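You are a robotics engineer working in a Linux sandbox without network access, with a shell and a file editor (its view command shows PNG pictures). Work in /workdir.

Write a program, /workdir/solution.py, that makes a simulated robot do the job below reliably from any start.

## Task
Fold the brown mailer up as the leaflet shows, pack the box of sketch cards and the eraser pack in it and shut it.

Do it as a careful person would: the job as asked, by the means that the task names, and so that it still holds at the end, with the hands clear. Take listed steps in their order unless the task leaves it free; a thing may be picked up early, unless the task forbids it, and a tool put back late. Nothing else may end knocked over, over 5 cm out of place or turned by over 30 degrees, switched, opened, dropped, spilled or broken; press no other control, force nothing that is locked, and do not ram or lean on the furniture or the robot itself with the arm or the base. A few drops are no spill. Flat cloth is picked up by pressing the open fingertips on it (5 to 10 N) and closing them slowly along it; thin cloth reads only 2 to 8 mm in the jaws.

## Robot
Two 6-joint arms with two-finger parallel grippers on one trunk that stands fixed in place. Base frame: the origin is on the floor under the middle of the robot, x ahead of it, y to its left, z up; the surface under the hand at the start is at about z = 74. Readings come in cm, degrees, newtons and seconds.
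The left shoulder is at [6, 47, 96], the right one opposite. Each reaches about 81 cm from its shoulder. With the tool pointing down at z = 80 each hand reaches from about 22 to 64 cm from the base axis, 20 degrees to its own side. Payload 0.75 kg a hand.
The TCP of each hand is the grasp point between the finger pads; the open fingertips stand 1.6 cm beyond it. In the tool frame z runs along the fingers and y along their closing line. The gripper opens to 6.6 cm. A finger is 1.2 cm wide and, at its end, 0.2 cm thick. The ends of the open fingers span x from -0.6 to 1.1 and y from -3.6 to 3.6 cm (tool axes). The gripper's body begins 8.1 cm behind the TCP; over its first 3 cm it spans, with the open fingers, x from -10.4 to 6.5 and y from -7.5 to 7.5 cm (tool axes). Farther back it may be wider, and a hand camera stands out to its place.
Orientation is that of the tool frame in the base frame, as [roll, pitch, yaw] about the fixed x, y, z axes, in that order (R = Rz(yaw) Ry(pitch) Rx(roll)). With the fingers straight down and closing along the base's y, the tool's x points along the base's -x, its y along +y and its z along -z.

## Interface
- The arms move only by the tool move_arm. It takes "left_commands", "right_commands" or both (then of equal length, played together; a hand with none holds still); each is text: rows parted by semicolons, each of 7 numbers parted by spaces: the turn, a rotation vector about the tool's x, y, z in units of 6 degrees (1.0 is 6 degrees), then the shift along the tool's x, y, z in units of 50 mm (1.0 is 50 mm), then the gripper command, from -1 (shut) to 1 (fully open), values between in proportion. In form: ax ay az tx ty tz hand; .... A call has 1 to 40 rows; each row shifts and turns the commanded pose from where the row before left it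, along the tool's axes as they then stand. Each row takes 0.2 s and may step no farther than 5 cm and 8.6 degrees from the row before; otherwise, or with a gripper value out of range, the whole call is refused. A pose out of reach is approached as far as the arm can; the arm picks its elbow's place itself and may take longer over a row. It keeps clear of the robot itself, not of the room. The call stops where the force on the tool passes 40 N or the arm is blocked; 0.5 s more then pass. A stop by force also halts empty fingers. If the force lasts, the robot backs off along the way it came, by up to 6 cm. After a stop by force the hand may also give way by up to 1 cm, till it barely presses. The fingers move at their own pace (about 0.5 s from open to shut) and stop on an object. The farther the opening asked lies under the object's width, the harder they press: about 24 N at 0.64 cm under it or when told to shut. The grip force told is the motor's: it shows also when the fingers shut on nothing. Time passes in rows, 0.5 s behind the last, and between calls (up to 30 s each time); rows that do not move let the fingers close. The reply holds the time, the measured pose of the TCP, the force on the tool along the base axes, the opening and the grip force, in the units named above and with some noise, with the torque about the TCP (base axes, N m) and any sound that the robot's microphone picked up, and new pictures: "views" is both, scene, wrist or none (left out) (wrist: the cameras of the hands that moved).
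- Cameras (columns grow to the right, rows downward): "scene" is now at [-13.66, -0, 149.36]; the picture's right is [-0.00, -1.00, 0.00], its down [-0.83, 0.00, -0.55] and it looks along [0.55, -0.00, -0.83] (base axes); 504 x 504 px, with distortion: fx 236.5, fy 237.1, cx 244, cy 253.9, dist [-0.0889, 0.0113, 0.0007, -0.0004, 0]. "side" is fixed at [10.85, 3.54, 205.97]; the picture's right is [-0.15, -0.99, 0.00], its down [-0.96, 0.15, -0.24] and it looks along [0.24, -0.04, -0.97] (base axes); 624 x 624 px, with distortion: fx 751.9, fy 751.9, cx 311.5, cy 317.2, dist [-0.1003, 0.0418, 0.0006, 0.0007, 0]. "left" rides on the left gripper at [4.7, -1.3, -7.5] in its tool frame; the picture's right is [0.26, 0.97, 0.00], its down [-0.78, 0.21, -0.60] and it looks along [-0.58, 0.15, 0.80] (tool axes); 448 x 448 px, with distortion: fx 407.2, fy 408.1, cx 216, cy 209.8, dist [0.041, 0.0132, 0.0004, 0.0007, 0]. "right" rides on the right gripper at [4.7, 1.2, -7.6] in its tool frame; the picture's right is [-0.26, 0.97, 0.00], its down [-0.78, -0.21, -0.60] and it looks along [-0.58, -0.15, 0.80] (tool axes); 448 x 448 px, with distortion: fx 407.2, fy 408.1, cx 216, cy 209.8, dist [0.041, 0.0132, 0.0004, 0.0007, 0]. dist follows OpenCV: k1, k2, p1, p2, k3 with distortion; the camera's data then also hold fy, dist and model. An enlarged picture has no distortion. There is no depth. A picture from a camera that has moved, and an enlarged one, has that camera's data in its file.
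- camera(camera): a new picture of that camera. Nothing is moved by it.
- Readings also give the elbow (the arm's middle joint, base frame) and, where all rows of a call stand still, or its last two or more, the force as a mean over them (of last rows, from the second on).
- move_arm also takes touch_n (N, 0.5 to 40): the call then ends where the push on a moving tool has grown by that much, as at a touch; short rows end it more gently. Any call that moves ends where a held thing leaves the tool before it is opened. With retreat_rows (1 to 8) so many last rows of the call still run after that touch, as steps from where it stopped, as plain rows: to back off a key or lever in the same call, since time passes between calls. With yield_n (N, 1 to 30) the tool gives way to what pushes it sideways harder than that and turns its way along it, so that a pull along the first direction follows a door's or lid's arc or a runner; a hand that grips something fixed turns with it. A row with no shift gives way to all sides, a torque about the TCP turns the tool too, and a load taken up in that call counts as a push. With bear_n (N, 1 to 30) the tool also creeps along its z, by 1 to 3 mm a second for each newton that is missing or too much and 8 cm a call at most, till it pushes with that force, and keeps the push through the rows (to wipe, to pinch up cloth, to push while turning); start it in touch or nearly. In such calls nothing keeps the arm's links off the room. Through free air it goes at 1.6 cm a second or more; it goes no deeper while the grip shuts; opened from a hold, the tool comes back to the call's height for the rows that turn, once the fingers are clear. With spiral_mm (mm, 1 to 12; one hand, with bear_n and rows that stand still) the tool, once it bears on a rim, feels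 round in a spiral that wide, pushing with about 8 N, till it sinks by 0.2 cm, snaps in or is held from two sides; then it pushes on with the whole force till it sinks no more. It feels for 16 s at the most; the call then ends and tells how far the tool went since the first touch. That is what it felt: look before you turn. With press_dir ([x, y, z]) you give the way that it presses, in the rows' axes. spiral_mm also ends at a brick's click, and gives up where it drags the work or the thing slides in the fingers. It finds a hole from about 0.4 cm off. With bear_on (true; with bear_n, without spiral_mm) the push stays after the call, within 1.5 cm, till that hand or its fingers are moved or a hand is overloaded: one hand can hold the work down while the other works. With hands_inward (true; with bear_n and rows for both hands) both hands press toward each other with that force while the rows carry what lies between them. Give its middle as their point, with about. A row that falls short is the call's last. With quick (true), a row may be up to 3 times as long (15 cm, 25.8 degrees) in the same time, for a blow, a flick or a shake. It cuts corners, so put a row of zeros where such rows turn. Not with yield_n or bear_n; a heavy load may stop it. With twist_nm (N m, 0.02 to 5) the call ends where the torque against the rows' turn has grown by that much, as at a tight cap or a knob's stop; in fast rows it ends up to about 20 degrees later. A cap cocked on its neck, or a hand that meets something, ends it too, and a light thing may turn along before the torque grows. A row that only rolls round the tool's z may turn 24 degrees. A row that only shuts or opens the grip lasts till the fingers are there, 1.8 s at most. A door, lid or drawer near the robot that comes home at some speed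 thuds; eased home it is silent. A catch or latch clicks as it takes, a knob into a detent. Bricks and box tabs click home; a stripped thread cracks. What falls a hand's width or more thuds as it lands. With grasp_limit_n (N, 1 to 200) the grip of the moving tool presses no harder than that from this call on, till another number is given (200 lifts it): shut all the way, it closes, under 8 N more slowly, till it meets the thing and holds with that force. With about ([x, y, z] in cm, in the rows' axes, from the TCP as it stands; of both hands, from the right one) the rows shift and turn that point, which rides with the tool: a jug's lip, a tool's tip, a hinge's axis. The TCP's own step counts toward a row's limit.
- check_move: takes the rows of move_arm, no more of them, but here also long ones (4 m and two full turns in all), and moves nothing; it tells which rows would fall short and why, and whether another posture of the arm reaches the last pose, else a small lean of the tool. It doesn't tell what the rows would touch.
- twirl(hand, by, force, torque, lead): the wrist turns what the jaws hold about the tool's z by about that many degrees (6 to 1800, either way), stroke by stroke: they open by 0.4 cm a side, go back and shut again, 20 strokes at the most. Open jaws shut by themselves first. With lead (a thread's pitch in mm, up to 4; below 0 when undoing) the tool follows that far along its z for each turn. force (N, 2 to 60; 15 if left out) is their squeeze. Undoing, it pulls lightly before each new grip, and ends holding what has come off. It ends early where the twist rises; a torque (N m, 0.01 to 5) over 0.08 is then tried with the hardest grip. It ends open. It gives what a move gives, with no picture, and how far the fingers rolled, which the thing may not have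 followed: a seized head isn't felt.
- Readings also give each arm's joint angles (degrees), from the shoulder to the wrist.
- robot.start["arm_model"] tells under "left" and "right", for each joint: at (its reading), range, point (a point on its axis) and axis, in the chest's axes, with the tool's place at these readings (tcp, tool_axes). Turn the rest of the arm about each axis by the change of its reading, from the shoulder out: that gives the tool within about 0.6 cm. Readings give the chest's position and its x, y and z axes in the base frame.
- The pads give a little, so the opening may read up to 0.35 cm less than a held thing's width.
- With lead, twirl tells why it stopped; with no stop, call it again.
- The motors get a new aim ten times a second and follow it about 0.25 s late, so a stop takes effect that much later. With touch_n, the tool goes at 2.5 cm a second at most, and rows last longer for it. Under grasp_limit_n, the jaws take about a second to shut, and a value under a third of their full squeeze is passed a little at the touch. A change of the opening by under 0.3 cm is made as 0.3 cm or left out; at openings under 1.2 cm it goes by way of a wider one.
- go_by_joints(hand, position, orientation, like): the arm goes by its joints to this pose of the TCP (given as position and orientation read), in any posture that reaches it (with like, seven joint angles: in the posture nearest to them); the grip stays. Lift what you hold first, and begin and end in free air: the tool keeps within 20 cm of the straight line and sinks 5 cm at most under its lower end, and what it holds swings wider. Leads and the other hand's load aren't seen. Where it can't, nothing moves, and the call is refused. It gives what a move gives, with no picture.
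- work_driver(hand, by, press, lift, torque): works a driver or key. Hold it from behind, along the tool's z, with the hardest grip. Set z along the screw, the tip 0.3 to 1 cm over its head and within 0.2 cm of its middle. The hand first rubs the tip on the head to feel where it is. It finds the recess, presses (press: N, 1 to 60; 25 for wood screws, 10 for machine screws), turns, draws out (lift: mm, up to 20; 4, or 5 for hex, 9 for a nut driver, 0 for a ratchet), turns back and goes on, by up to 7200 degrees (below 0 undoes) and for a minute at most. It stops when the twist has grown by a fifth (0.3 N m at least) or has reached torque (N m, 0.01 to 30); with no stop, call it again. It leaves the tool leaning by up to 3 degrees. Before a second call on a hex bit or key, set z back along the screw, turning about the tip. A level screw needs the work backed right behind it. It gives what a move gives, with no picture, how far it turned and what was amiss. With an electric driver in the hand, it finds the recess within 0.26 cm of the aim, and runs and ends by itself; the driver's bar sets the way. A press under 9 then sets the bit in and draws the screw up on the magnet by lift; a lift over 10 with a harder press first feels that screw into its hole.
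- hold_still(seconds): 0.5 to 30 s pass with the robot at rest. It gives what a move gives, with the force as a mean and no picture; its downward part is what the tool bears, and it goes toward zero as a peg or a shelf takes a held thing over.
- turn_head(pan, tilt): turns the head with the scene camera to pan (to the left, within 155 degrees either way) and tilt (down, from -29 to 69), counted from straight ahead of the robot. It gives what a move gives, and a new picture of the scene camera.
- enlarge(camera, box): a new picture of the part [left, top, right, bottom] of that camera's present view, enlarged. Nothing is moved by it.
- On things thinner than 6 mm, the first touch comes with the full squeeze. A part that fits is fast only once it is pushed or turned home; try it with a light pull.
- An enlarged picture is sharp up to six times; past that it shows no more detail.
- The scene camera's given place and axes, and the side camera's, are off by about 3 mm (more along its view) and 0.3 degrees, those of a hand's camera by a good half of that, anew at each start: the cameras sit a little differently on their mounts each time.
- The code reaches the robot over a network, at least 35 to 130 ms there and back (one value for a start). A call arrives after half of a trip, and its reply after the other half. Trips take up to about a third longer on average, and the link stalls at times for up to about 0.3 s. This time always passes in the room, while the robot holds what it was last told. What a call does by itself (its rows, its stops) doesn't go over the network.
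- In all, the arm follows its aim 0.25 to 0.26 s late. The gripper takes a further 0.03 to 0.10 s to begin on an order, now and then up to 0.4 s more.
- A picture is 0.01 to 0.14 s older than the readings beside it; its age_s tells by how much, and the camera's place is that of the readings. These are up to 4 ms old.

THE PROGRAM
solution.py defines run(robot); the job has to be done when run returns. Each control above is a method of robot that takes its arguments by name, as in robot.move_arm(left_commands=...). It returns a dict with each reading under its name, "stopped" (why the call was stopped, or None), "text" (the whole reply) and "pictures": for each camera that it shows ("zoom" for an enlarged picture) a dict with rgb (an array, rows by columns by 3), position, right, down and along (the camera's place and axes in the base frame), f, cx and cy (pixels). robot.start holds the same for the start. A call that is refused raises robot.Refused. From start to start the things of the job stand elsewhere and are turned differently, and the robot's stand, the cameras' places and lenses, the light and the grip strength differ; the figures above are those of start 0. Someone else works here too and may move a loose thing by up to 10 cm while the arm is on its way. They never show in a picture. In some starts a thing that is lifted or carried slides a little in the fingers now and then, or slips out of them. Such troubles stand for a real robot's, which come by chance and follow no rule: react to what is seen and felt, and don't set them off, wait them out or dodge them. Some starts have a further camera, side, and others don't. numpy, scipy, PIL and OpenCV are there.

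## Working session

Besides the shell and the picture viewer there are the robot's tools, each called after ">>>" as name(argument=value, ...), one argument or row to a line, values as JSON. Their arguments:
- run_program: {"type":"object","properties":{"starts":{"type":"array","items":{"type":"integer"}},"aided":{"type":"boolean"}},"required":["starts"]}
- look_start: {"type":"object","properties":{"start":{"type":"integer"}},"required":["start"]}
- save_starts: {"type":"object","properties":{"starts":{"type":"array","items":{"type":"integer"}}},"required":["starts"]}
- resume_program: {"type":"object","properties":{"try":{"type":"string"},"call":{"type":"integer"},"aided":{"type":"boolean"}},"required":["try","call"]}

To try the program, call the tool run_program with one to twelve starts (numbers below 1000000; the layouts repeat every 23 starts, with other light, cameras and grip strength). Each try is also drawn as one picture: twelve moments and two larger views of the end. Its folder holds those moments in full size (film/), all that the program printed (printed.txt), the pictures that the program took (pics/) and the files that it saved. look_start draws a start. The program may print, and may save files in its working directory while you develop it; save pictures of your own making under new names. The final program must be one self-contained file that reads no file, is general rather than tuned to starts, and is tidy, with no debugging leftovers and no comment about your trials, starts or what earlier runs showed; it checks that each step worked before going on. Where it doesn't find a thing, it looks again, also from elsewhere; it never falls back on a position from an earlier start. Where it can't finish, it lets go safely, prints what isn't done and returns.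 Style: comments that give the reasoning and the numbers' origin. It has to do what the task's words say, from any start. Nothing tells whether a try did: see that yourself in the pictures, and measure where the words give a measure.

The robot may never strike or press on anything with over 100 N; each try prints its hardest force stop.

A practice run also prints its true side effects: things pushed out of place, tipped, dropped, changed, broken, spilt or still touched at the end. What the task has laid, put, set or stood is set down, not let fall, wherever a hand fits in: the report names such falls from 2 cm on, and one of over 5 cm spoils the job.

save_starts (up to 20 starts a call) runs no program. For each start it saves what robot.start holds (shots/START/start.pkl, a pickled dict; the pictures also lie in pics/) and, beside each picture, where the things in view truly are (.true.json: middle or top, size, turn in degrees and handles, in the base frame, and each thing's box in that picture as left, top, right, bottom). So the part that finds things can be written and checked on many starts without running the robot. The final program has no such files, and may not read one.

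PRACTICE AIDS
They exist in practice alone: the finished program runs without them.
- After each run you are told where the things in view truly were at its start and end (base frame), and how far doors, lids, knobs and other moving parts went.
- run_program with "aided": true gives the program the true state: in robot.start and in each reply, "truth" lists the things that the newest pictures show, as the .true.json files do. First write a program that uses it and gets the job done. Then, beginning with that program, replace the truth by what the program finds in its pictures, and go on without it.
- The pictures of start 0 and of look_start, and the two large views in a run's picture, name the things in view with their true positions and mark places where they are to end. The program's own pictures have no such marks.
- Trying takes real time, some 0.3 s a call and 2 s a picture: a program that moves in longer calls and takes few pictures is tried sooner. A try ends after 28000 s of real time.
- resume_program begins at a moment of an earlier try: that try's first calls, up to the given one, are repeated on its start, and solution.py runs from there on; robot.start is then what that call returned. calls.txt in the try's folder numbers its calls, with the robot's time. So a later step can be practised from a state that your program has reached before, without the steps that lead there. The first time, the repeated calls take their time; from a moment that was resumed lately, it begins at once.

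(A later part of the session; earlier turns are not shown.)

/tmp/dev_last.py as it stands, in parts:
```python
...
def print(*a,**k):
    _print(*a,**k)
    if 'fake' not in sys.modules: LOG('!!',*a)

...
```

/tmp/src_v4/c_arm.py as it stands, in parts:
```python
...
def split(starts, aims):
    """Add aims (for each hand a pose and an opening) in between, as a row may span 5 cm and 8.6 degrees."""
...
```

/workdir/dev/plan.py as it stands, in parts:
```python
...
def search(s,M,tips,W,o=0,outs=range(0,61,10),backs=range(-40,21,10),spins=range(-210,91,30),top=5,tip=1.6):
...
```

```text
truly, parts that move: brown mailer left outer wall turns from 90 (shut) to 0 (open) degrees: -0 at the start, -0 to 90.6 on the way, 89.5 at the end; brown mailer left wall top turns from 90 (shut) to 0 (open) degrees: 0 at the start, 0 to 98.6 on the way, 89.7 at the end; brown mailer left inner wall turns from 90 (shut) to 0 (open) degrees: 0 at the start, 0 to 114.2 on the way, 90.8 at the end; brown mailer left back ear turns from 90 (shut) to 0 (open) degrees: 0 at the start, -47.5 to 172 on the way, 90 at the end; brown mailer right inner wall turns from 90 (shut) to 0 (open) degrees: 0 at the start, 0 to 111.8 on the way, 89.9 at the end; brown mailer left front ear turns from 90 (shut) to 0 (open) degrees: -0 at the start, -45.8 to 172 on the way, 89.5 at the end; brown mailer right wall top turns from 90 (shut) to 0 (open) degrees: 0 at the start, 0 to 99.4 on the way, 90.6 at the end; brown mailer right outer wall turns from 90 (shut) to 0 (open) degrees: -0 at the start, -0 to 90.5 on the way, 89.5 at the end
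The mailer is folded, packed and shut.

start 172: the program ran to its end; ended at 1023 s after 374 calls; force stops 0; side effects: none; picture: runs/110_start172/film.png
truly, at the start (base frame, cm): brown mailer middle [36.6, -5.9, 74.1], turned -82.0 degrees; box of sketch cards middle [54.8, -19.6, 74.9], turned 155.0 degrees; brown mailer inside top [37.0, -5.8, 74.3], turned -82.0 degrees; eraser pack middle [55.1, 31.8, 74.9], turned -24.0 degrees; brown mailer right outer wall middle [38.3, -17.7, 74.1], turned to -0.0 degrees (shut 90.0, open 0.0); brown mailer right wall top middle [38.8, -20.7, 74.1], turned to 0.0 degrees (shut 90.0, open 0.0); brown mailer right inner wall middle [39.2, -23.6, 74.1], turned to 0.0 degrees (shut 90.0, open 0.0); brown mailer right front ear middle [29.9, -18.6, 74.1], turned to -0.0 degrees (shut 90.0, open 0.0); brown mailer right back ear middle [46.6, -16.1, 74.1], turned to 0.0 degrees (shut 90.0, open 0.0); brown mailer front wall middle [28.1, -7.1, 74.1], turned to 0.0 degrees (shut 90.0, open 0.0); brown mailer back wall middle [45.0, -4.6, 74.1], turned to -0.0 degrees (shut 90.0, open 0.0); brown mailer right lid wing middle [55.0, -13.4, 74.1], turned to 0.0 degrees (shut 90.0, open 0.0); brown mailer lid middle [53.3, -3.4, 74.1], turned to -0.0 degrees (shut 90.0, open 0.0); brown mailer left front ear middle [26.5, 4.3, 74.1], turned to -0.0 degrees (shut 90.0, open 0.0); brown mailer left inner wall middle [33.9, 11.9, 74.1], turned to 0.0 degrees (shut 90.0, open 0.0); brown mailer left wall top middle [34.4, 9.0, 74.1], turned to 0.0 degrees (shut 90.0, open 0.0)
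truly, at the end (base frame, cm): brown mailer middle [47.4, -1.2, 74.1], turned -90.0 degrees; box of sketch cards middle [48.0, -3.9, 75.2], turned -180.0 degrees; brown mailer inside top [47.8, -1.2, 74.3], turned -90.0 degrees; eraser pack middle [47.3, 2.3, 75.2], turned -1.0 degrees; brown mailer right wall top middle [47.4, -10.2, 79.5], turned to 88.2 degrees (shut 90.0, open 0.0); board clip middle [45.8, 44.5, 77.9], turned -90.0 degrees; brown mailer right front ear middle [44.1, -10.2, 76.7], turned to 89.5 degrees (shut 90.0, open 0.0); brown mailer left wall top middle [47.4, 7.8, 79.5], turned to 90.0 degrees (shut 90.0, open 0.0); brown mailer right outer wall middle [47.4, -10.6, 76.8], turned to 89.5 degrees (shut 90.0, open 0.0); brown mailer right lid wing middle [47.4, -9.5, 77.3], turned to 87.4 degrees (shut 90.0, open 0.0); stump cup middle [34.0, 51.0, 77.0], turned -80.0 degrees; brown mailer right inner wall middle [47.4, -9.9, 76.9], turned to 92.3 degrees (shut 90.0, open 0.0); brown mailer left front ear middle [44.1, 7.8, 76.7], turned to 89.5 degrees (shut 90.0, open 0.0); drawing board middle [53.0, 48.5, 82.2], turned -90.0 degrees; brown mailer left outer wall middle [47.4, 8.1, 76.8], turned to 89.5 degrees (shut 90.0, open 0.0); brown mailer left lid wing middle [47.4, 7.1, 77.3], turned to 87.4 degrees (shut 90.0, open 0.0)
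truly, parts that move: brown mailer right outer wall turns from 90 (shut) to 0 (open) degrees: -0 at the start, -0 to 90.5 on the way, 89.5 at the end; brown mailer right wall top turns from 90 (shut) to 0 (open) degrees: 0 at the start, 0 to 99.3 on the way, 88.2 at the end; brown mailer right inner wall turns from 90 (shut) to 0 (open) degrees: 0 at the start, 0 to 111.4 on the way, 92.3 at the end; brown mailer right front ear turns from 90 (shut) to 0 (open) degrees: -0 at the start, -45.3 to 172 on the way, 89.5 at the end; brown mailer right back ear turns from 90 (shut) to 0 (open) degrees: 0 at the start, -46.7 to 172 on the way, 89.8 at the end; brown mailer front wall turns from 90 (shut) to 0 (open) degrees: 0 at the start, 0 to 153.6 on the way, 89.4 at the end; brown mailer back wall turns from 90 (shut) to 0 (open) degrees: -0 at the start, -0 to 153.5 on the way, 90.8 at the end; brown mailer right lid wing turns from 90 (shut) to 0 (open) degrees: 0 at the start, -2.3 to 88.8 on the way, 87.4 at the end
Looking again, as the eraser pack is not where it was seen.
Looking again, as a hand has no hold of the board.
The mailer is folded, packed and shut.

start 173: the program ran to its end; ended at 908 s after 331 calls; force stops 0; side effects: none; picture: runs/110_start173/film.png
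truly, at the start (base frame, cm): brown mailer middle [29.9, 4.0, 74.1], turned -110.0 degrees; box of sketch cards middle [41.5, -21.9, 74.9], turned 179.0 degrees; brown mailer inside top [30.3, 3.9, 74.3], turned -110.0 degrees; eraser pack middle [49.5, 18.5, 74.9], turned 56.0 degrees; brown mailer right back ear middle [33.9, -9.7, 74.1], turned to 0.0 degrees (shut 90.0, open 0.0); brown mailer right inner wall middle [23.8, -12.8, 74.1], turned to 0.0 degrees (shut 90.0, open 0.0); brown mailer front wall middle [21.9, 6.9, 74.1], turned to 0.0 degrees (shut 90.0, open 0.0); brown mailer right wall top middle [24.8, -10.1, 74.1], turned to 0.0 degrees (shut 90.0, open 0.0); brown mailer right outer wall middle [25.8, -7.3, 74.1], turned to -0.0 degrees (shut 90.0, open 0.0); brown mailer right lid wing middle [42.6, -11.3, 74.1], turned to 0.0 degrees (shut 90.0, open 0.0); brown mailer left front ear middle [25.9, 17.8, 74.1], turned to -0.0 degrees (shut 90.0, open 0.0); brown mailer left outer wall middle [34.0, 15.3, 74.1], turned to -0.0 degrees (shut 90.0, open 0.0); brown mailer left wall top middle [35.0, 18.1, 74.1], turned to 0.0 degrees (shut 90.0, open 0.0); brown mailer back wall middle [38.0, 1.1, 74.1], turned to -0.0 degrees (shut 90.0, open 0.0); brown mailer left inner wall middle [36.0, 20.9, 74.1], turned to 0.0 degrees (shut 90.0, open 0.0); brown mailer left back ear middle [41.7, 12.1, 74.1], turned to 0.0 degrees (shut 90.0, open 0.0)
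truly, at the end (base frame, cm): brown mailer middle [48.1, -0.6, 74.1], turned -87.0 degrees; box of sketch cards middle [49.2, -3.3, 75.2], turned -177.0 degrees; brown mailer inside top [48.5, -0.6, 74.3], turned -87.0 degrees; eraser pack middle [47.4, 3.0, 75.2], turned 2.0 degrees; board clip middle [40.8, 44.5, 77.9], turned -90.0 degrees; brown mailer right wall top middle [48.5, -9.6, 79.5], turned to 89.8 degrees (shut 90.0, open 0.0); drawing board middle [48.0, 48.5, 82.2], turned -90.0 degrees; brown mailer right front ear middle [45.2, -9.8, 76.7], turned to 89.5 degrees (shut 90.0, open 0.0); brown mailer left wall top middle [47.6, 8.4, 79.4], turned to 92.0 degrees (shut 90.0, open 0.0); brown mailer left front ear middle [44.3, 8.2, 76.7], turned to 89.5 degrees (shut 90.0, open 0.0); brown mailer right outer wall middle [48.5, -9.9, 76.8], turned to 89.5 degrees (shut 90.0, open 0.0); stump cup middle [29.0, 51.0, 77.0], turned -80.0 degrees; brown mailer right lid wing middle [48.5, -8.9, 77.3], turned to 87.4 degrees (shut 90.0, open 0.0); brown mailer right inner wall middle [48.5, -9.3, 76.8], turned to 90.7 degrees (shut 90.0, open 0.0); brown mailer left outer wall middle [47.6, 8.7, 76.8], turned to 89.5 degrees (shut 90.0, open 0.0); brown mailer left lid wing middle [47.7, 7.7, 77.3], turned to 87.4 degrees (shut 90.0, open 0.0)
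truly, parts that move: brown mailer right back ear turns from 90 (shut) to 0 (open) degrees: 0 at the start, -48.1 to 172 on the way, 90 at the end; brown mailer right inner wall turns from 90 (shut) to 0 (open) degrees: 0 at the start, 0 to 111.7 on the way, 90.7 at the end; brown mailer front wall turns from 90 (shut) to 0 (open) degrees: 0 at the start, 0 to 154 on the way, 89.4 at the end; brown mailer right wall top turns from 90 (shut) to 0 (open) degrees: 0 at the start, 0 to 99.4 on the way, 89.8 at the end; brown mailer right outer wall turns from 90 (shut) to 0 (open) degrees: -0 at the start, -0 to 90.5 on the way, 89.5 at the end; brown mailer right lid wing turns from 90 (shut) to 0 (open) degrees: 0 at the start, -0.6 to 88.8 on the way, 87.4 at the end; brown mailer left front ear turns from 90 (shut) to 0 (open) degrees: -0 at the start, -46.2 to 172 on the way, 89.5 at the end; brown mailer left outer wall turns from 90 (shut) to 0 (open) degrees: -0 at the start, -0 to 90.5 on the way, 89.5 at the end
The mailer is folded, packed and shut.

start 174: the program ran to its end; ended at 907 s after 332 calls; force stops 0; side effects: none; picture: runs/110_start174/film.png
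truly, at the start (base frame, cm): brown mailer middle [33.4, -4.3, 74.1], turned -72.0 degrees; box of sketch cards middle [55.8, -30.4, 74.9], turned 37.0 degrees; brown mailer inside top [33.7, -4.2, 74.3], turned -72.0 degrees; eraser pack middle [52.6, 17.7, 74.9], turned -23.0 degrees; brown mailer right inner wall middle [39.0, -21.3, 74.1], turned to 0.0 degrees (shut 90.0, open 0.0); brown mailer right wall top middle [38.0, -18.6, 74.1], turned to 0.0 degrees (shut 90.0, open 0.0); brown mailer right front ear middle [29.0, -18.0, 74.1], turned to -0.0 degrees (shut 90.0, open 0.0); brown mailer right outer wall middle [37.1, -15.7, 74.1], turned to -0.0 degrees (shut 90.0, open 0.0); brown mailer left back ear middle [37.7, 9.3, 74.1], turned to 0.0 degrees (shut 90.0, open 0.0); brown mailer left outer wall middle [29.6, 7.1, 74.1], turned to -0.0 degrees (shut 90.0, open 0.0); brown mailer left wall top middle [28.7, 9.9, 74.1], turned to 0.0 degrees (shut 90.0, open 0.0); brown mailer left inner wall middle [27.7, 12.7, 74.1], turned to 0.0 degrees (shut 90.0, open 0.0); brown mailer back wall middle [41.5, -1.6, 74.1], turned to -0.0 degrees (shut 90.0, open 0.0); brown mailer left lid wing middle [46.4, 10.6, 74.1], turned to 0.0 degrees (shut 90.0, open 0.0); brown mailer right back ear middle [45.0, -12.7, 74.1], turned to 0.0 degrees (shut 90.0, open 0.0); brown mailer left front ear middle [21.7, 4.0, 74.1], turned to -0.0 degrees (shut 90.0, open 0.0)
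truly, at the end (base frame, cm): brown mailer middle [48.2, -1.5, 74.1], turned -89.0 degrees; box of sketch cards middle [49.0, -4.2, 75.2], turned 2.0 degrees; brown mailer inside top [48.6, -1.5, 74.3], turned -89.0 degrees; eraser pack middle [48.0, 2.2, 75.2], turned -179.0 degrees; board clip middle [45.8, 34.5, 77.9], turned -90.0 degrees; stump cup middle [34.0, 41.0, 77.0], turned -80.0 degrees; drawing board middle [53.0, 38.5, 82.2], turned -90.0 degrees; board clip middle [45.8, 42.5, 77.9], turned -90.0 degrees; brown mailer right wall top middle [48.4, -10.5, 79.4], turned to 91.0 degrees (shut 90.0, open 0.0); brown mailer right front ear middle [45.0, -10.6, 76.7], turned to 89.5 degrees (shut 90.0, open 0.0); brown mailer left wall top middle [48.0, 7.5, 79.4], turned to 91.2 degrees (shut 90.0, open 0.0); board holder middle [49.0, 38.5, 76.0], turned -90.0 degrees; brown mailer right outer wall middle [48.4, -10.9, 76.8], turned to 89.5 degrees (shut 90.0, open 0.0); brown mailer right lid wing middle [48.4, -9.8, 77.3], turned to 87.4 degrees (shut 90.0, open 0.0); brown mailer right inner wall middle [48.4, -10.2, 76.8], turned to 89.5 degrees (shut 90.0, open 0.0); brown mailer left front ear middle [44.7, 7.4, 76.7], turned to 89.5 degrees (shut 90.0, open 0.0)
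truly, parts that move: brown mailer right inner wall turns from 90 (shut) to 0 (open) degrees: 0 at the start, 0 to 107.8 on the way, 89.5 at the end; brown mailer right wall top turns from 90 (shut) to 0 (open) degrees: 0 at the start, 0 to 99.3 on the way, 91 at the end; brown mailer right front ear turns from 90 (shut) to 0 (open) degrees: -0 at the start, -46 to 172 on the way, 89.5 at the end; brown mailer right outer wall turns from 90 (shut) to 0 (open) degrees: -0 at the start, -0 to 90.5 on the way, 89.5 at the end; brown mailer left back ear turns from 90 (shut) to 0 (open) degrees: 0 at the start, -45.7 to 172 on the way, 90 at the end; brown mailer left outer wall turns from 90 (shut) to 0 (open) degrees: -0 at the start, -0 to 90.8 on the way, 90.5 at the end; brown mailer left wall top turns from 90 (shut) to 0 (open) degrees: 0 at the start, 0 to 98.4 on the way, 91.2 at the end; brown mailer left inner wall turns from 90 (shut) to 0 (open) degrees: 0 at the start, 0 to 109.4 on the way, 89.9 at the end
The mailer is folded, packed and shut.

start 175: the program ran to its end; ended at 930 s after 345 calls; force stops 0; side effects: none; picture: runs/110_start175/film.png
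truly, at the start (base frame, cm): brown mailer middle [30.4, -6.2, 74.1], turned -80.0 degrees; box of sketch cards middle [39.4, -34.7, 74.9], turned 90.0 degrees; brown mailer inside top [30.8, -6.1, 74.3], turned -80.0 degrees; eraser pack middle [39.8, 20.6, 74.9], turned -162.0 degrees; brown mailer left back ear middle [36.6, 6.7, 74.1], turned to 0.0 degrees (shut 90.0, open 0.0); brown mailer left wall top middle [27.7, 8.5, 74.1], turned to 0.0 degrees (shut 90.0, open 0.0); brown mailer left inner wall middle [27.2, 11.4, 74.1], turned to 0.0 degrees (shut 90.0, open 0.0); brown mailer left outer wall middle [28.2, 5.6, 74.1], turned to -0.0 degrees (shut 90.0, open 0.0); brown mailer left lid wing middle [45.4, 6.8, 74.1], turned to 0.0 degrees (shut 90.0, open 0.0); brown mailer right inner wall middle [33.7, -23.8, 74.1], turned to 0.0 degrees (shut 90.0, open 0.0); brown mailer right wall top middle [33.1, -21.0, 74.1], turned to 0.0 degrees (shut 90.0, open 0.0); brown mailer right outer wall middle [32.6, -18.0, 74.1], turned to -0.0 degrees (shut 90.0, open 0.0); brown mailer back wall middle [38.8, -4.7, 74.1], turned to -0.0 degrees (shut 90.0, open 0.0); brown mailer right back ear middle [40.8, -16.1, 74.1], turned to 0.0 degrees (shut 90.0, open 0.0); brown mailer left front ear middle [20.0, 3.6, 74.1], turned to -0.0 degrees (shut 90.0, open 0.0); brown mailer right front ear middle [24.2, -19.1, 74.1], turned to -0.0 degrees (shut 90.0, open 0.0)
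truly, at the end (base frame, cm): brown mailer middle [48.8, -1.8, 74.1], turned -89.0 degrees; box of sketch cards middle [49.5, -4.6, 75.2], turned -179.0 degrees; brown mailer inside top [49.2, -1.8, 74.3], turned -89.0 degrees; eraser pack middle [48.7, 2.0, 75.2], turned -179.0 degrees; board clip middle [45.8, 34.5, 77.9], turned -90.0 degrees; stump cup middle [34.0, 41.0, 77.0], turned -80.0 degrees; drawing board middle [53.0, 38.5, 82.2], turned -90.0 degrees; board clip middle [45.8, 42.5, 77.9], turned -90.0 degrees; brown mailer right wall top middle [49.0, -10.9, 79.5], turned to 89.6 degrees (shut 90.0, open 0.0); brown mailer right front ear middle [45.6, -10.9, 76.7], turned to 89.5 degrees (shut 90.0, open 0.0); board holder middle [49.0, 38.5, 76.0], turned -90.0 degrees; brown mailer left wall top middle [48.7, 7.2, 79.5], turned to 86.8 degrees (shut 90.0, open 0.0); brown mailer right outer wall middle [49.0, -11.2, 76.8], turned to 89.5 degrees (shut 90.0, open 0.0); brown mailer right lid wing middle [48.9, -10.1, 77.3], turned to 87.4 degrees (shut 90.0, open 0.0); brown mailer right inner wall middle [48.9, -10.5, 76.9], turned to 90.9 degrees (shut 90.0, open 0.0); brown mailer left front ear middle [45.3, 7.1, 76.7], turned to 89.5 degrees (shut 90.0, open 0.0)
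truly, parts that move: brown mailer left back ear turns from 90 (shut) to 0 (open) degrees: 0 at the start, -47.4 to 172 on the way, 90 at the end; brown mailer left wall top turns from 90 (shut) to 0 (open) degrees: 0 at the start, 0 to 99.2 on the way, 86.8 at the end; brown mailer left inner wall turns from 90 (shut) to 0 (open) degrees: 0 at the start, 0 to 112.3 on the way, 94.7 at the end; brown mailer left outer wall turns from 90 (shut) to 0 (open) degrees: -0 at the start, -0 to 90.5 on the way, 90.5 at the end; brown mailer left lid wing turns from 90 (shut) to 0 (open) degrees: 0 at the start, 0 to 88.4 on the way, 87.4 at the end; brown mailer right inner wall turns from 90 (shut) to 0 (open) degrees: 0 at the start, 0 to 110.4 on the way, 90.9 at the end; brown mailer right wall top turns from 90 (shut) to 0 (open) degrees: 0 at the start, 0 to 99 on the way, 89.6 at the end; brown mailer right outer wall turns from 90 (shut) to 0 (open) degrees: -0 at the start, -0 to 90.5 on the way, 89.5 at the end
Looking again, as the eraser pack is not where it was seen.
The mailer is folded, packed and shut.

start 176: the program ran to its end; ended at 897 s after 331 calls; force stops 0; side effects: none; picture: runs/110_start176/film.png
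truly, at the start (base frame, cm): brown mailer middle [30.1, 7.9, 74.1], turned -101.0 degrees; box of sketch cards middle [42.8, -18.2, 74.9], turned -68.0 degrees; brown mailer inside top [30.5, 7.8, 74.3], turned -101.0 degrees; eraser pack middle [51.3, 30.1, 74.9], turned -12.0 degrees; drawing board middle [48.0, 48.5, 82.2], turned -90.0 degrees; board clip middle [40.8, 44.5, 77.9], turned -90.0 degrees; board clip middle [40.8, 52.5, 77.9], turned -90.0 degrees; board holder middle [44.0, 48.5, 76.0], turned -90.0 degrees; brown mailer left inner wall middle [33.7, 25.4, 74.1], turned to 0.0 degrees (shut 90.0, open 0.0); brown mailer left wall top middle [33.1, 22.6, 74.1], turned to 0.0 degrees (shut 90.0, open 0.0); stump cup middle [29.0, 51.0, 77.0], turned -80.0 degrees; brown mailer left back ear middle [40.7, 17.6, 74.1], turned to 0.0 degrees (shut 90.0, open 0.0); brown mailer left outer wall middle [32.5, 19.6, 74.1], turned to -0.0 degrees (shut 90.0, open 0.0); brown mailer right outer wall middle [27.7, -3.9, 74.1], turned to -0.0 degrees (shut 90.0, open 0.0); brown mailer right wall top middle [27.2, -6.8, 74.1], turned to 0.0 degrees (shut 90.0, open 0.0); brown mailer right inner wall middle [26.6, -9.7, 74.1], turned to 0.0 degrees (shut 90.0, open 0.0)
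truly, at the end (base frame, cm): brown mailer middle [48.2, -0.9, 74.1], turned -90.0 degrees; box of sketch cards middle [48.9, -3.7, 75.2], turned 2.0 degrees; brown mailer inside top [48.6, -0.9, 74.3], turned -90.0 degrees; eraser pack middle [48.3, 2.9, 75.2], turned 0.0 degrees; board clip middle [40.8, 44.5, 77.9], turned -90.0 degrees; brown mailer right wall top middle [48.3, -9.9, 79.5], turned to 90.1 degrees (shut 90.0, open 0.0); drawing board middle [48.0, 48.5, 82.2], turned -90.0 degrees; brown mailer right front ear middle [44.9, -10.0, 76.7], turned to 89.5 degrees (shut 90.0, open 0.0); brown mailer left wall top middle [48.1, 8.1, 79.5], turned to 86.2 degrees (shut 90.0, open 0.0); brown mailer right outer wall middle [48.3, -10.3, 76.8], turned to 89.5 degrees (shut 90.0, open 0.0); stump cup middle [29.0, 51.0, 77.0], turned -80.0 degrees; brown mailer right lid wing middle [48.3, -9.2, 77.3], turned to 87.4 degrees (shut 90.0, open 0.0); brown mailer right inner wall middle [48.3, -9.6, 76.8], turned to 90.4 degrees (shut 90.0, open 0.0); brown mailer left front ear middle [44.8, 8.1, 76.7], turned to 89.5 degrees (shut 90.0, open 0.0); board clip middle [40.8, 52.5, 77.9], turned -90.0 degrees; brown mailer left outer wall middle [48.1, 8.4, 76.8], turned to 89.5 degrees (shut 90.0, open 0.0)
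truly, parts that move: brown mailer left inner wall turns from 90 (shut) to 0 (open) degrees: 0 at the start, 0 to 111.7 on the way, 95 at the end; brown mailer left wall top turns from 90 (shut) to 0 (open) degrees: 0 at the start, 0 to 98.8 on the way, 86.2 at the end; brown mailer left back ear turns from 90 (shut) to 0 (open) degrees: 0 at the start, -47.6 to 172 on the way, 89.7 at the end; brown mailer left outer wall turns from 90 (shut) to 0 (open) degrees: -0 at the start, -0 to 90.6 on the way, 89.5 at the end; brown mailer right outer wall turns from 90 (shut) to 0 (open) degrees: -0 at the start, -0 to 90.5 on the way, 89.5 at the end; brown mailer right wall top turns from 90 (shut) to 0 (open) degrees: 0 at the start, 0 to 98.8 on the way, 90.1 at the end; brown mailer right inner wall turns from 90 (shut) to 0 (open) degrees: 0 at the start, 0 to 111.4 on the way, 90.4 at the end; brown mailer right back ear turns from 90 (shut) to 0 (open) degrees: 0 at the start, -47.4 to 172 on the way, 90 at the end
The mailer is folded, packed and shut.

start 177: the program ran to its end; ended at 931 s after 346 calls; force stops 0; side effects: none; picture: runs/110_start177/film.png
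truly, at the start (base frame, cm): brown mailer middle [33.5, -5.2, 74.1], turned -69.0 degrees; box of sketch cards middle [55.8, -25.7, 74.9], turned -50.0 degrees; brown mailer inside top [33.9, -5.1, 74.3], turned -69.0 degrees; eraser pack middle [43.1, 23.3, 74.9], turned -3.0 degrees; brown mailer left back ear middle [37.1, 8.6, 74.1], turned to 0.0 degrees (shut 90.0, open 0.0); brown mailer left inner wall middle [26.9, 11.5, 74.1], turned to 0.0 degrees (shut 90.0, open 0.0); brown mailer left wall top middle [28.0, 8.7, 74.1], turned to 0.0 degrees (shut 90.0, open 0.0); brown mailer left outer wall middle [29.1, 6.0, 74.1], turned to -0.0 degrees (shut 90.0, open 0.0); brown mailer right inner wall middle [40.0, -21.9, 74.1], turned to 0.0 degrees (shut 90.0, open 0.0); brown mailer right wall top middle [39.0, -19.2, 74.1], turned to 0.0 degrees (shut 90.0, open 0.0); brown mailer left lid wing middle [45.7, 10.5, 74.1], turned to 0.0 degrees (shut 90.0, open 0.0); brown mailer right outer wall middle [37.9, -16.4, 74.1], turned to -0.0 degrees (shut 90.0, open 0.0); brown mailer left front ear middle [21.4, 2.5, 74.1], turned to -0.0 degrees (shut 90.0, open 0.0); brown mailer right back ear middle [45.6, -12.9, 74.1], turned to 0.0 degrees (shut 90.0, open 0.0); brown mailer right front ear middle [29.9, -19.1, 74.1], turned to -0.0 degrees (shut 90.0, open 0.0); brown mailer back wall middle [41.5, -2.1, 74.1], turned to -0.0 degrees (shut 90.0, open 0.0)
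truly, at the end (base frame, cm): brown mailer middle [48.4, -1.5, 74.1], turned -88.0 degrees; brown mailer inside top [48.8, -1.5, 74.3], turned -88.0 degrees; eraser pack middle [48.0, 2.1, 75.2], turned 1.0 degrees; board clip middle [45.8, 34.5, 77.9], turned -90.0 degrees; stump cup middle [34.0, 41.0, 77.0], turned -80.0 degrees; drawing board middle [53.0, 38.5, 82.2], turned -90.0 degrees; board clip middle [45.8, 42.5, 77.9], turned -90.0 degrees; brown mailer right wall top middle [48.6, -10.5, 79.5], turned to 89.5 degrees (shut 90.0, open 0.0); brown mailer right front ear middle [45.3, -10.6, 76.7], turned to 89.5 degrees (shut 90.0, open 0.0); brown mailer left wall top middle [48.2, 7.5, 79.4], turned to 90.6 degrees (shut 90.0, open 0.0); board holder middle [49.0, 38.5, 76.0], turned -90.0 degrees; brown mailer right outer wall middle [48.6, -10.8, 76.8], turned to 89.5 degrees (shut 90.0, open 0.0); brown mailer right lid wing middle [48.6, -9.8, 77.3], turned to 87.4 degrees (shut 90.0, open 0.0); brown mailer left front ear middle [44.8, 7.4, 76.7], turned to 89.5 degrees (shut 90.0, open 0.0); brown mailer right inner wall middle [48.6, -10.2, 76.9], turned to 90.9 degrees (shut 90.0, open 0.0); brown mailer left outer wall middle [48.1, 7.9, 76.8], turned to 89.5 degrees (shut 90.0, open 0.0)
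truly, parts that move: brown mailer left back ear turns from 90 (shut) to 0 (open) degrees: 0 at the start, -46.6 to 172 on the way, 90 at the end; brown mailer left inner wall turns from 90 (shut) to 0 (open) degrees: 0 at the start, 0 to 114.8 on the way, 90.3 at the end; brown mailer left wall top turns from 90 (shut) to 0 (open) degrees: 0 at the start, 0 to 98.7 on the way, 90.6 at the end; brown mailer left outer wall turns from 90 (shut) to 0 (open) degrees: -0 at the start, -0 to 90.6 on the way, 89.5 at the end; brown mailer right inner wall turns from 90 (shut) to 0 (open) degrees: 0 at the start, 0 to 112.2 on the way, 90.9 at the end; brown mailer right wall top turns from 90 (shut) to 0 (open) degrees: 0 at the start, 0 to 99.2 on the way, 89.5 at the end; brown mailer left lid wing turns from 90 (shut) to 0 (open) degrees: 0 at the start, -1.3 to 88.3 on the way, 87.4 at the end; brown mailer right outer wall turns from 90 (shut) to 0 (open) degrees: -0 at the start, -0 to 90.5 on the way, 89.5 at the end
The mailer is folded, packed and shut.

start 178: the program ran to its end; ended at 946 s after 354 calls; force stops 0; side effects: none; picture: runs/110_start178/film.png
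truly, at the start (base frame, cm): brown mailer middle [35.6, 6.8, 74.1], turned -124.0 degrees; box of sketch cards middle [53.8, -23.6, 74.9], turned -82.0 degrees; brown mailer inside top [35.9, 6.6, 74.3], turned -124.0 degrees; eraser pack middle [61.5, 15.2, 74.9], turned 134.0 degrees; board clip middle [45.8, 34.5, 77.9], turned -90.0 degrees; drawing board middle [53.0, 38.5, 82.2], turned -90.0 degrees; brown mailer left inner wall middle [45.7, 21.6, 74.1], turned to 0.0 degrees (shut 90.0, open 0.0); brown mailer left wall top middle [44.0, 19.2, 74.1], turned to 0.0 degrees (shut 90.0, open 0.0); brown mailer left outer wall middle [42.3, 16.7, 74.1], turned to -0.0 degrees (shut 90.0, open 0.0); brown mailer left front ear middle [35.1, 21.1, 74.1], turned to -0.0 degrees (shut 90.0, open 0.0); board clip middle [45.8, 42.5, 77.9], turned -90.0 degrees; board holder middle [49.0, 38.5, 76.0], turned -90.0 degrees; brown mailer left back ear middle [49.1, 11.7, 74.1], turned to 0.0 degrees (shut 90.0, open 0.0); stump cup middle [34.0, 41.0, 77.0], turned -80.0 degrees; brown mailer right back ear middle [36.1, -7.5, 74.1], turned to 0.0 degrees (shut 90.0, open 0.0); brown mailer right inner wall middle [25.6, -8.0, 74.1], turned to 0.0 degrees (shut 90.0, open 0.0)
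truly, at the end (base frame, cm): brown mailer middle [48.4, -1.2, 74.1], turned -89.0 degrees; box of sketch cards middle [49.3, -3.9, 75.2], turned 1.0 degrees; brown mailer inside top [48.8, -1.2, 74.3], turned -89.0 degrees; eraser pack middle [48.3, 2.6, 75.2], turned 1.0 degrees; board clip middle [45.8, 34.5, 77.9], turned -90.0 degrees; stump cup middle [34.0, 41.0, 77.0], turned -80.0 degrees; drawing board middle [53.0, 38.5, 82.2], turned -90.0 degrees; board clip middle [45.8, 42.5, 77.9], turned -90.0 degrees; brown mailer right wall top middle [48.5, -10.2, 79.5], turned to 87.9 degrees (shut 90.0, open 0.0); brown mailer right front ear middle [45.1, -10.2, 76.7], turned to 89.5 degrees (shut 90.0, open 0.0); board holder middle [49.0, 38.5, 76.0], turned -90.0 degrees; brown mailer left wall top middle [48.2, 7.8, 79.5], turned to 90.3 degrees (shut 90.0, open 0.0); brown mailer right outer wall middle [48.5, -10.5, 76.8], turned to 89.5 degrees (shut 90.0, open 0.0); brown mailer right lid wing middle [48.5, -9.5, 77.3], turned to 87.4 degrees (shut 90.0, open 0.0); brown mailer right inner wall middle [48.5, -9.9, 76.9], turned to 92.6 degrees (shut 90.0, open 0.0); brown mailer left front ear middle [44.9, 7.8, 76.7], turned to 89.5 degrees (shut 90.0, open 0.0)
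truly, parts that move: brown mailer left inner wall turns from 90 (shut) to 0 (open) degrees: 0 at the start, 0 to 110.5 on the way, 90.4 at the end; brown mailer left wall top turns from 90 (shut) to 0 (open) degrees: 0 at the start, 0 to 98.8 on the way, 90.3 at the end; brown mailer left outer wall turns from 90 (shut) to 0 (open) degrees: -0 at the start, -0 to 90.5 on the way, 90.1 at the end; brown mailer left front ear turns from 90 (shut) to 0 (open) degrees: -0 at the start, -46.5 to 172 on the way, 89.5 at the end; brown mailer left back ear turns from 90 (shut) to 0 (open) degrees: 0 at the start, -47.1 to 172 on the way, 89.6 at the end; brown mailer right back ear turns from 90 (shut) to 0 (open) degrees: 0 at the start, -48.5 to 172 on the way, 89.9 at the end; brown mailer right inner wall turns from 90 (shut) to 0 (open) degrees: 0 at the start, 0 to 106.9 on the way, 92.6 at the end; brown mailer front wall turns from 90 (shut) to 0 (open) degrees: 0 at the start, 0 to 153.5 on the way, 89.4 at the end
Looking again, as a move was cut short: row 3 (row 3: the arm would meet the robot's body; short by 0.4 cm and 0.0 degrees).
The mailer is folded, packed and shut.

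start 180: the program ran to its end; ended at 919 s after 344 calls; force stops 0; side effects: none; picture: runs/110_start180/film.png
truly, at the start (base frame, cm): brown mailer middle [35.3, 3.7, 74.1], turned -98.0 degrees; box of sketch cards middle [46.4, -20.2, 74.9], turned 43.0 degrees; brown mailer inside top [35.7, 3.6, 74.3], turned -98.0 degrees; eraser pack middle [57.1, 24.7, 74.9], turned -77.0 degrees; brown mailer right front ear middle [25.2, -6.5, 74.1], turned to -0.0 degrees (shut 90.0, open 0.0); brown mailer right outer wall middle [33.5, -8.2, 74.1], turned to -0.0 degrees (shut 90.0, open 0.0); brown mailer left front ear middle [28.6, 16.4, 74.1], turned to -0.0 degrees (shut 90.0, open 0.0); brown mailer right wall top middle [33.0, -11.1, 74.1], turned to 0.0 degrees (shut 90.0, open 0.0); brown mailer right inner wall middle [32.6, -14.0, 74.1], turned to 0.0 degrees (shut 90.0, open 0.0); brown mailer left outer wall middle [37.0, 15.6, 74.1], turned to -0.0 degrees (shut 90.0, open 0.0); brown mailer left wall top middle [37.5, 18.5, 74.1], turned to 0.0 degrees (shut 90.0, open 0.0); brown mailer left inner wall middle [37.9, 21.4, 74.1], turned to 0.0 degrees (shut 90.0, open 0.0); brown mailer front wall middle [26.8, 4.9, 74.1], turned to 0.0 degrees (shut 90.0, open 0.0); brown mailer right back ear middle [41.9, -9.0, 74.1], turned to 0.0 degrees (shut 90.0, open 0.0); brown mailer left back ear middle [45.3, 13.9, 74.1], turned to 0.0 degrees (shut 90.0, open 0.0); brown mailer back wall middle [43.7, 2.4, 74.1], turned to -0.0 degrees (shut 90.0, open 0.0)
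truly, at the end (base frame, cm): brown mailer middle [48.3, -1.2, 74.1], turned -90.0 degrees; box of sketch cards middle [48.5, -3.9, 75.2], turned 1.0 degrees; brown mailer inside top [48.7, -1.2, 74.3], turned -90.0 degrees; eraser pack middle [48.1, 2.6, 75.2], turned 180.0 degrees; board clip middle [45.8, 44.5, 77.9], turned -90.0 degrees; brown mailer right wall top middle [48.3, -10.2, 79.5], turned to 90.2 degrees (shut 90.0, open 0.0); brown mailer right front ear middle [45.0, -10.2, 76.7], turned to 89.5 degrees (shut 90.0, open 0.0); brown mailer left wall top middle [48.3, 7.8, 79.4], turned to 92.1 degrees (shut 90.0, open 0.0); stump cup middle [34.0, 51.0, 77.0], turned -80.0 degrees; brown mailer right outer wall middle [48.3, -10.5, 76.8], turned to 89.5 degrees (shut 90.0, open 0.0); brown mailer right lid wing middle [48.3, -9.5, 77.3], turned to 87.4 degrees (shut 90.0, open 0.0); brown mailer left front ear middle [45.0, 7.8, 76.7], turned to 89.5 degrees (shut 90.0, open 0.0); brown mailer right inner wall middle [48.3, -9.9, 76.8], turned to 90.3 degrees (shut 90.0, open 0.0); drawing board middle [53.0, 48.5, 82.2], turned -90.0 degrees; brown mailer left outer wall middle [48.3, 8.2, 76.8], turned to 89.5 degrees (shut 90.0, open 0.0); brown mailer left lid wing middle [48.3, 7.1, 77.3], turned to 87.5 degrees (shut 90.0, open 0.0)
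truly, parts that move: brown mailer right front ear turns from 90 (shut) to 0 (open) degrees: -0 at the start, -46.4 to 172 on the way, 89.5 at the end; brown mailer right outer wall turns from 90 (shut) to 0 (open) degrees: -0 at the start, -0 to 90.6 on the way, 89.5 at the end; brown mailer left front ear turns from 90 (shut) to 0 (open) degrees: -0 at the start, -46 to 172 on the way, 89.5 at the end; brown mailer right wall top turns from 90 (shut) to 0 (open) degrees: 0 at the start, 0 to 99 on the way, 90.2 at the end; brown mailer right inner wall turns from 90 (shut) to 0 (open) degrees: 0 at the start, 0 to 113.7 on the way, 90.3 at the end; brown mailer left outer wall turns from 90 (shut) to 0 (open) degrees: -0 at the start, -0 to 90.6 on the way, 89.5 at the end; brown mailer left wall top turns from 90 (shut) to 0 (open) degrees: 0 at the start, 0 to 98.7 on the way, 92.1 at the end; brown mailer left inner wall turns from 90 (shut) to 0 (open) degrees: 0 at the start, -0.1 to 113.3 on the way, 88.8 at the end
The mailer is folded, packed and shut.

start 184: the program ran to its end; ended at 934 s after 346 calls; force stops 0; side effects: none; picture: runs/110_start184/film.png
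truly, at the start (base frame, cm): brown mailer middle [31.8, -3.1, 74.1], turned -107.0 degrees; box of sketch cards middle [51.7, -25.3, 74.9], turned 31.0 degrees; brown mailer inside top [32.2, -3.2, 74.3], turned -107.0 degrees; eraser pack middle [53.6, 14.7, 74.9], turned -160.0 degrees; brown mailer left outer wall middle [35.3, 8.4, 74.1], turned to -0.0 degrees (shut 90.0, open 0.0); brown mailer left wall top middle [36.1, 11.2, 74.1], turned to 0.0 degrees (shut 90.0, open 0.0); brown mailer left inner wall middle [37.0, 14.0, 74.1], turned to 0.0 degrees (shut 90.0, open 0.0); brown mailer left front ear middle [27.1, 10.4, 74.1], turned to -0.0 degrees (shut 90.0, open 0.0); brown mailer left back ear middle [43.2, 5.5, 74.1], turned to 0.0 degrees (shut 90.0, open 0.0); brown mailer right outer wall middle [28.3, -14.6, 74.1], turned to -0.0 degrees (shut 90.0, open 0.0); brown mailer right wall top middle [27.5, -17.5, 74.1], turned to 0.0 degrees (shut 90.0, open 0.0); brown mailer right back ear middle [36.5, -16.7, 74.1], turned to 0.0 degrees (shut 90.0, open 0.0); brown mailer right inner wall middle [26.6, -20.3, 74.1], turned to 0.0 degrees (shut 90.0, open 0.0); brown mailer front wall middle [23.6, -0.7, 74.1], turned to 0.0 degrees (shut 90.0, open 0.0); brown mailer back wall middle [40.0, -5.6, 74.1], turned to -0.0 degrees (shut 90.0, open 0.0); brown mailer right front ear middle [20.4, -11.8, 74.1], turned to -0.0 degrees (shut 90.0, open 0.0)
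truly, at the end (base frame, cm): brown mailer middle [48.1, -1.1, 74.1], turned -90.0 degrees; box of sketch cards middle [48.7, -3.7, 75.2], turned 1.0 degrees; eraser pack middle [47.7, 2.6, 75.2], turned 0.0 degrees; board clip middle [45.8, 34.5, 77.9], turned -90.0 degrees; stump cup middle [34.0, 41.0, 77.0], turned -80.0 degrees; drawing board middle [53.0, 38.5, 82.2], turned -90.0 degrees; board clip middle [45.8, 42.5, 77.9], turned -90.0 degrees; brown mailer right wall top middle [48.2, -10.1, 79.5], turned to 89.5 degrees (shut 90.0, open 0.0); brown mailer right front ear middle [44.9, -10.2, 76.7], turned to 89.5 degrees (shut 90.0, open 0.0); brown mailer left wall top middle [48.0, 7.9, 79.5], turned to 90.3 degrees (shut 90.0, open 0.0); board holder middle [49.0, 38.5, 76.0], turned -90.0 degrees; brown mailer right outer wall middle [48.2, -10.5, 76.8], turned to 89.5 degrees (shut 90.0, open 0.0); brown mailer right lid wing middle [48.2, -9.4, 77.3], turned to 87.4 degrees (shut 90.0, open 0.0); brown mailer right inner wall middle [48.2, -9.8, 76.9], turned to 91.0 degrees (shut 90.0, open 0.0); brown mailer left front ear middle [44.7, 7.9, 76.7], turned to 89.5 degrees (shut 90.0, open 0.0); brown mailer left outer wall middle [48.0, 8.2, 76.8], turned to 89.5 degrees (shut 90.0, open 0.0)
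truly, parts that move: brown mailer left outer wall turns from 90 (shut) to 0 (open) degrees: -0 at the start, -0 to 90.5 on the way, 89.5 at the end; brown mailer left wall top turns from 90 (shut) to 0 (open) degrees: 0 at the start, 0 to 98.7 on the way, 90.3 at the end; brown mailer left inner wall turns from 90 (shut) to 0 (open) degrees: 0 at the start, 0 to 111.2 on the way, 90.7 at the end; brown mailer left front ear turns from 90 (shut) to 0 (open) degrees: -0 at the start, -45.8 to 172 on the way, 89.5 at the end; brown mailer left back ear turns from 90 (shut) to 0 (open) degrees: 0 at the start, -47.1 to 172 on the way, 90 at the end; brown mailer right outer wall turns from 90 (shut) to 0 (open) degrees: -0 at the start, -0 to 90.5 on the way, 89.5 at the end; brown mailer right wall top turns from 90 (shut) to 0 (open) degrees: 0 at the start, 0 to 99.3 on the way, 89.5 at the end; brown mailer right back ear turns from 90 (shut) to 0 (open) degrees: 0 at the start, -47.8 to 172 on the way, 89.8 at the end
Looking again, as the eraser pack is not where it was seen.
The mailer is folded, packed and shut.
```

View /workdir/runs/110_start177/film.png

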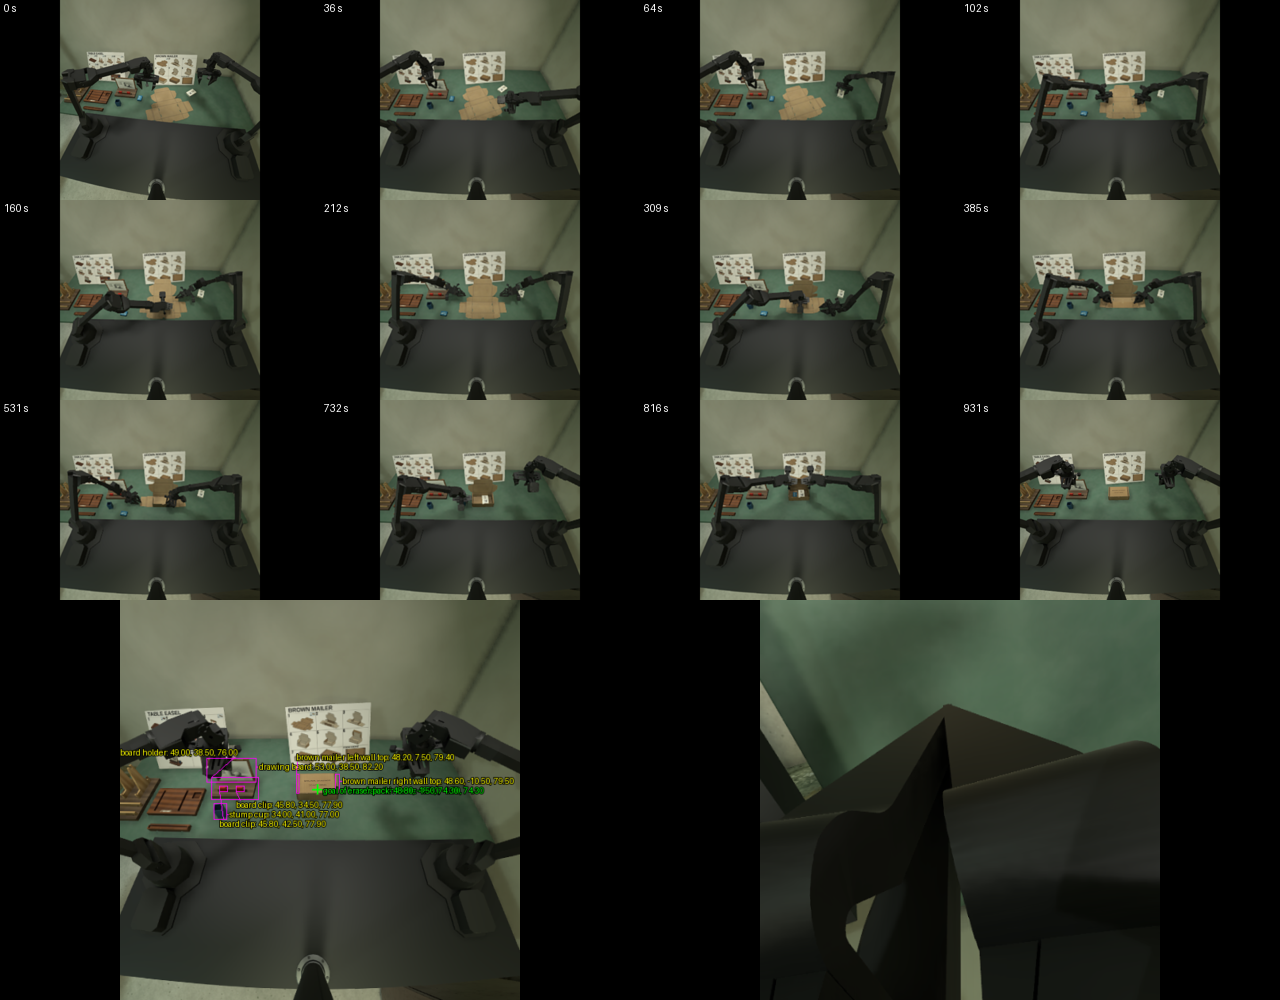

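```bash
cd /workdir; ls runs/110_start177/pics | grep png | tail -30 | tr '\n' ' '; ls runs/110_start177/film
```

```text
284_zoom.png 286_zoom.png 302_zoom.png 303_zoom.png 304_zoom.png 306_zoom.png 307_right.png 313_zoom.png 318_zoom.png 319_zoom.png 320_zoom.png 321_zoom.png 322_zoom.png 325_zoom.png 326_left.png 332_zoom.png 337_zoom.png 338_zoom.png 339_zoom.png 342_zoom.png 353_zoom.png 356_zoom.png 367_zoom.png 369_zoom.png 375_zoom.png 385_zoom.png 387_zoom.png 391_zoom.png 394_zoom.png 397_zoom.png 00_0s.png
01_36s.png
02_64s.png
03_102s.png
04_160s.png
05_212s.png
06_309s.png
07_385s.png
08_531s.png
09_732s.png
10_816s.png
11_931s.png
```

```bash
cd /workdir; python3 - <<'PY'
import glob,cv2,numpy as np,re
tiles=[]
for d in sorted(glob.glob('runs/110_*')):
    z=sorted(glob.glob(d+'/pics/*_zoom.png'),key=lambda p:int(re.search(r'(\d+)_zoom',p).group(1)))
    pair=[]
    for p in (z[-9],z[-1]):
        im=cv2.resize(cv2.imread(p),(250,250),interpolation=cv2.INTER_AREA); cv2.putText(im,d[-3:],(4,18),0,.6,(0,255,255),2); pair.append(im)
    tiles.append(np.hstack(pair))
cv2.imwrite('pics/m.png',np.vstack([np.hstack(tiles[k:k+3]) for k in range(0,12,3)]))
PY
```

```text
(no output)
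```

View /workdir/pics/m.png

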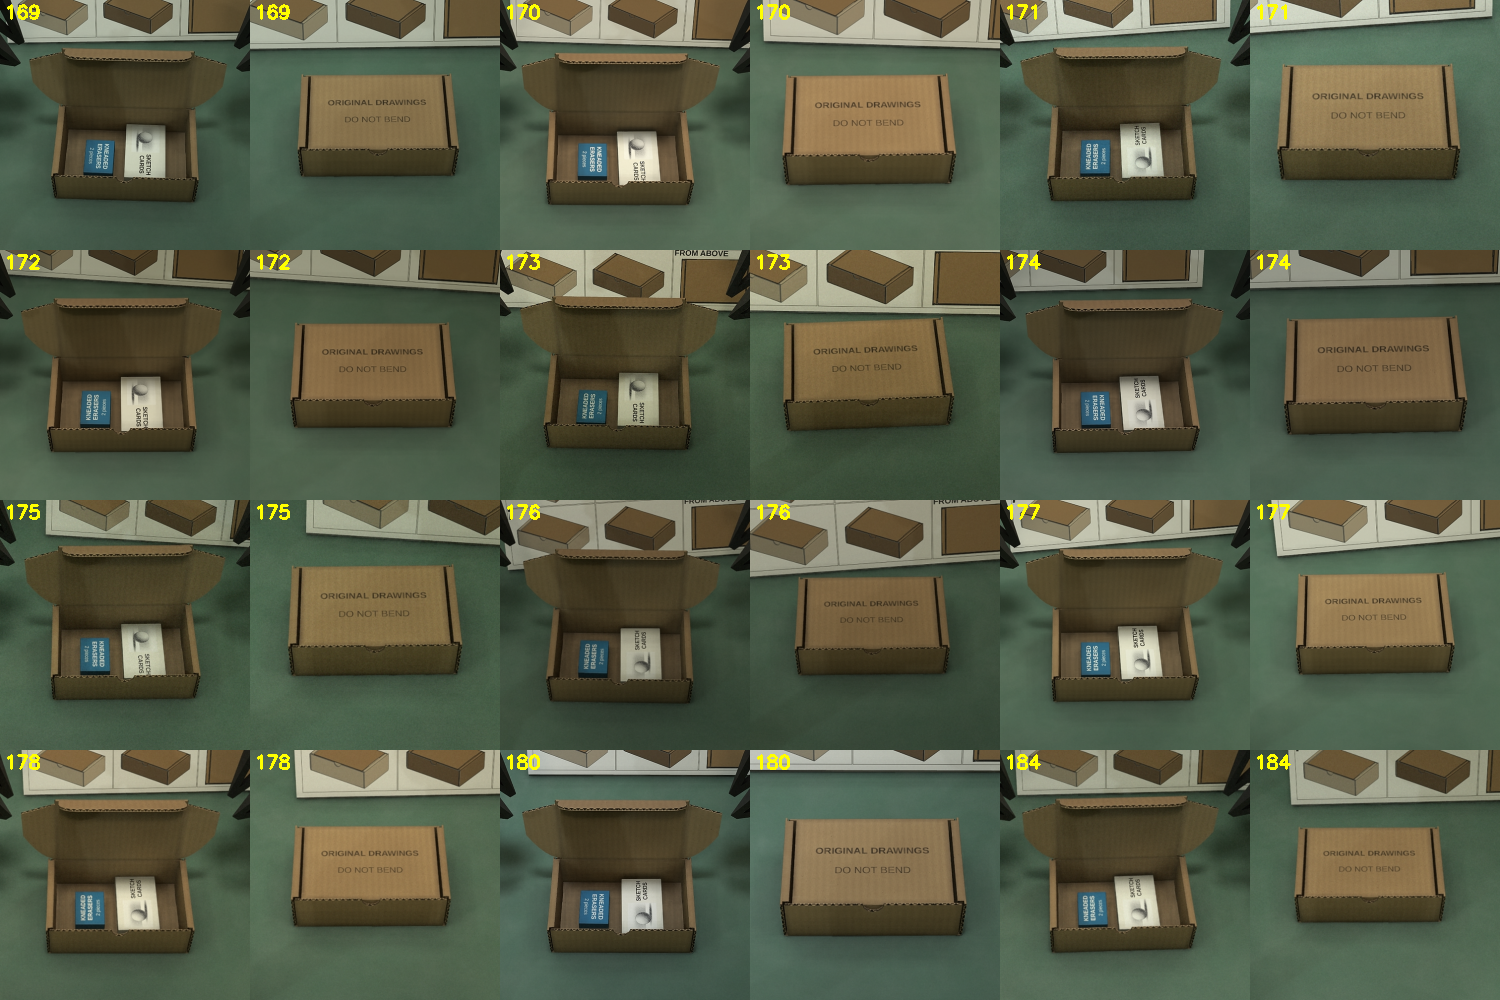

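```bash
cd /workdir; python3 - <<'PY'
import glob,cv2,numpy as np,re
rows=[]
for s in (170,172):
    d='runs/110_start%d'%s
    z=sorted(glob.glob(d+'/pics/*_zoom.png'),key=lambda p:int(re.search(r'(\d+)_zoom',p).group(1)))
    print(s,len(z),[re.search(r'(\d+)_zoom',p).group(1) for p in z])
    print([l.split()[0]+':'+l.split()[1] for l in open(d+'/calls.txt') if 'go_by' in l])
PY
```

```text
170 74 ['007', '008', '028', '029', '030', '031', '034', '045', '046', '048', '049', '050', '053', '065', '066', '067', '070', '076', '079', '091', '108', '110', '122', '138', '140', '151', '154', '159', '161', '172', '187', '191', '202', '204', '206', '215', '225', '229', '231', '240', '250', '254', '264', '266', '282', '286', '296', '300', '316', '317', '318', '320', '327', '332', '333', '334', '335', '336', '339', '346', '351', '352', '353', '356', '367', '370', '381', '383', '391', '401', '403', '407', '411', '414']
['3:5.2', '4:5.9', '336:908.3', '355:967.8']
172 80 ['007', '008', '028', '029', '030', '031', '034', '045', '046', '048', '049', '050', '053', '062', '063', '064', '067', '079', '080', '081', '084', '090', '093', '105', '122', '125', '130', '133', '143', '146', '151', '154', '164', '179', '181', '192', '206', '210', '220', '223', '225', '234', '244', '247', '249', '259', '269', '272', '283', '285', '301', '304', '315', '317', '333', '334', '335', '337', '343', '349', '350', '351', '352', '353', '356', '362', '367', '368', '369', '373', '383', '387', '397', '400', '405', '416', '418', '421', '424', '427']
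['3:5.5', '4:6.3']
```

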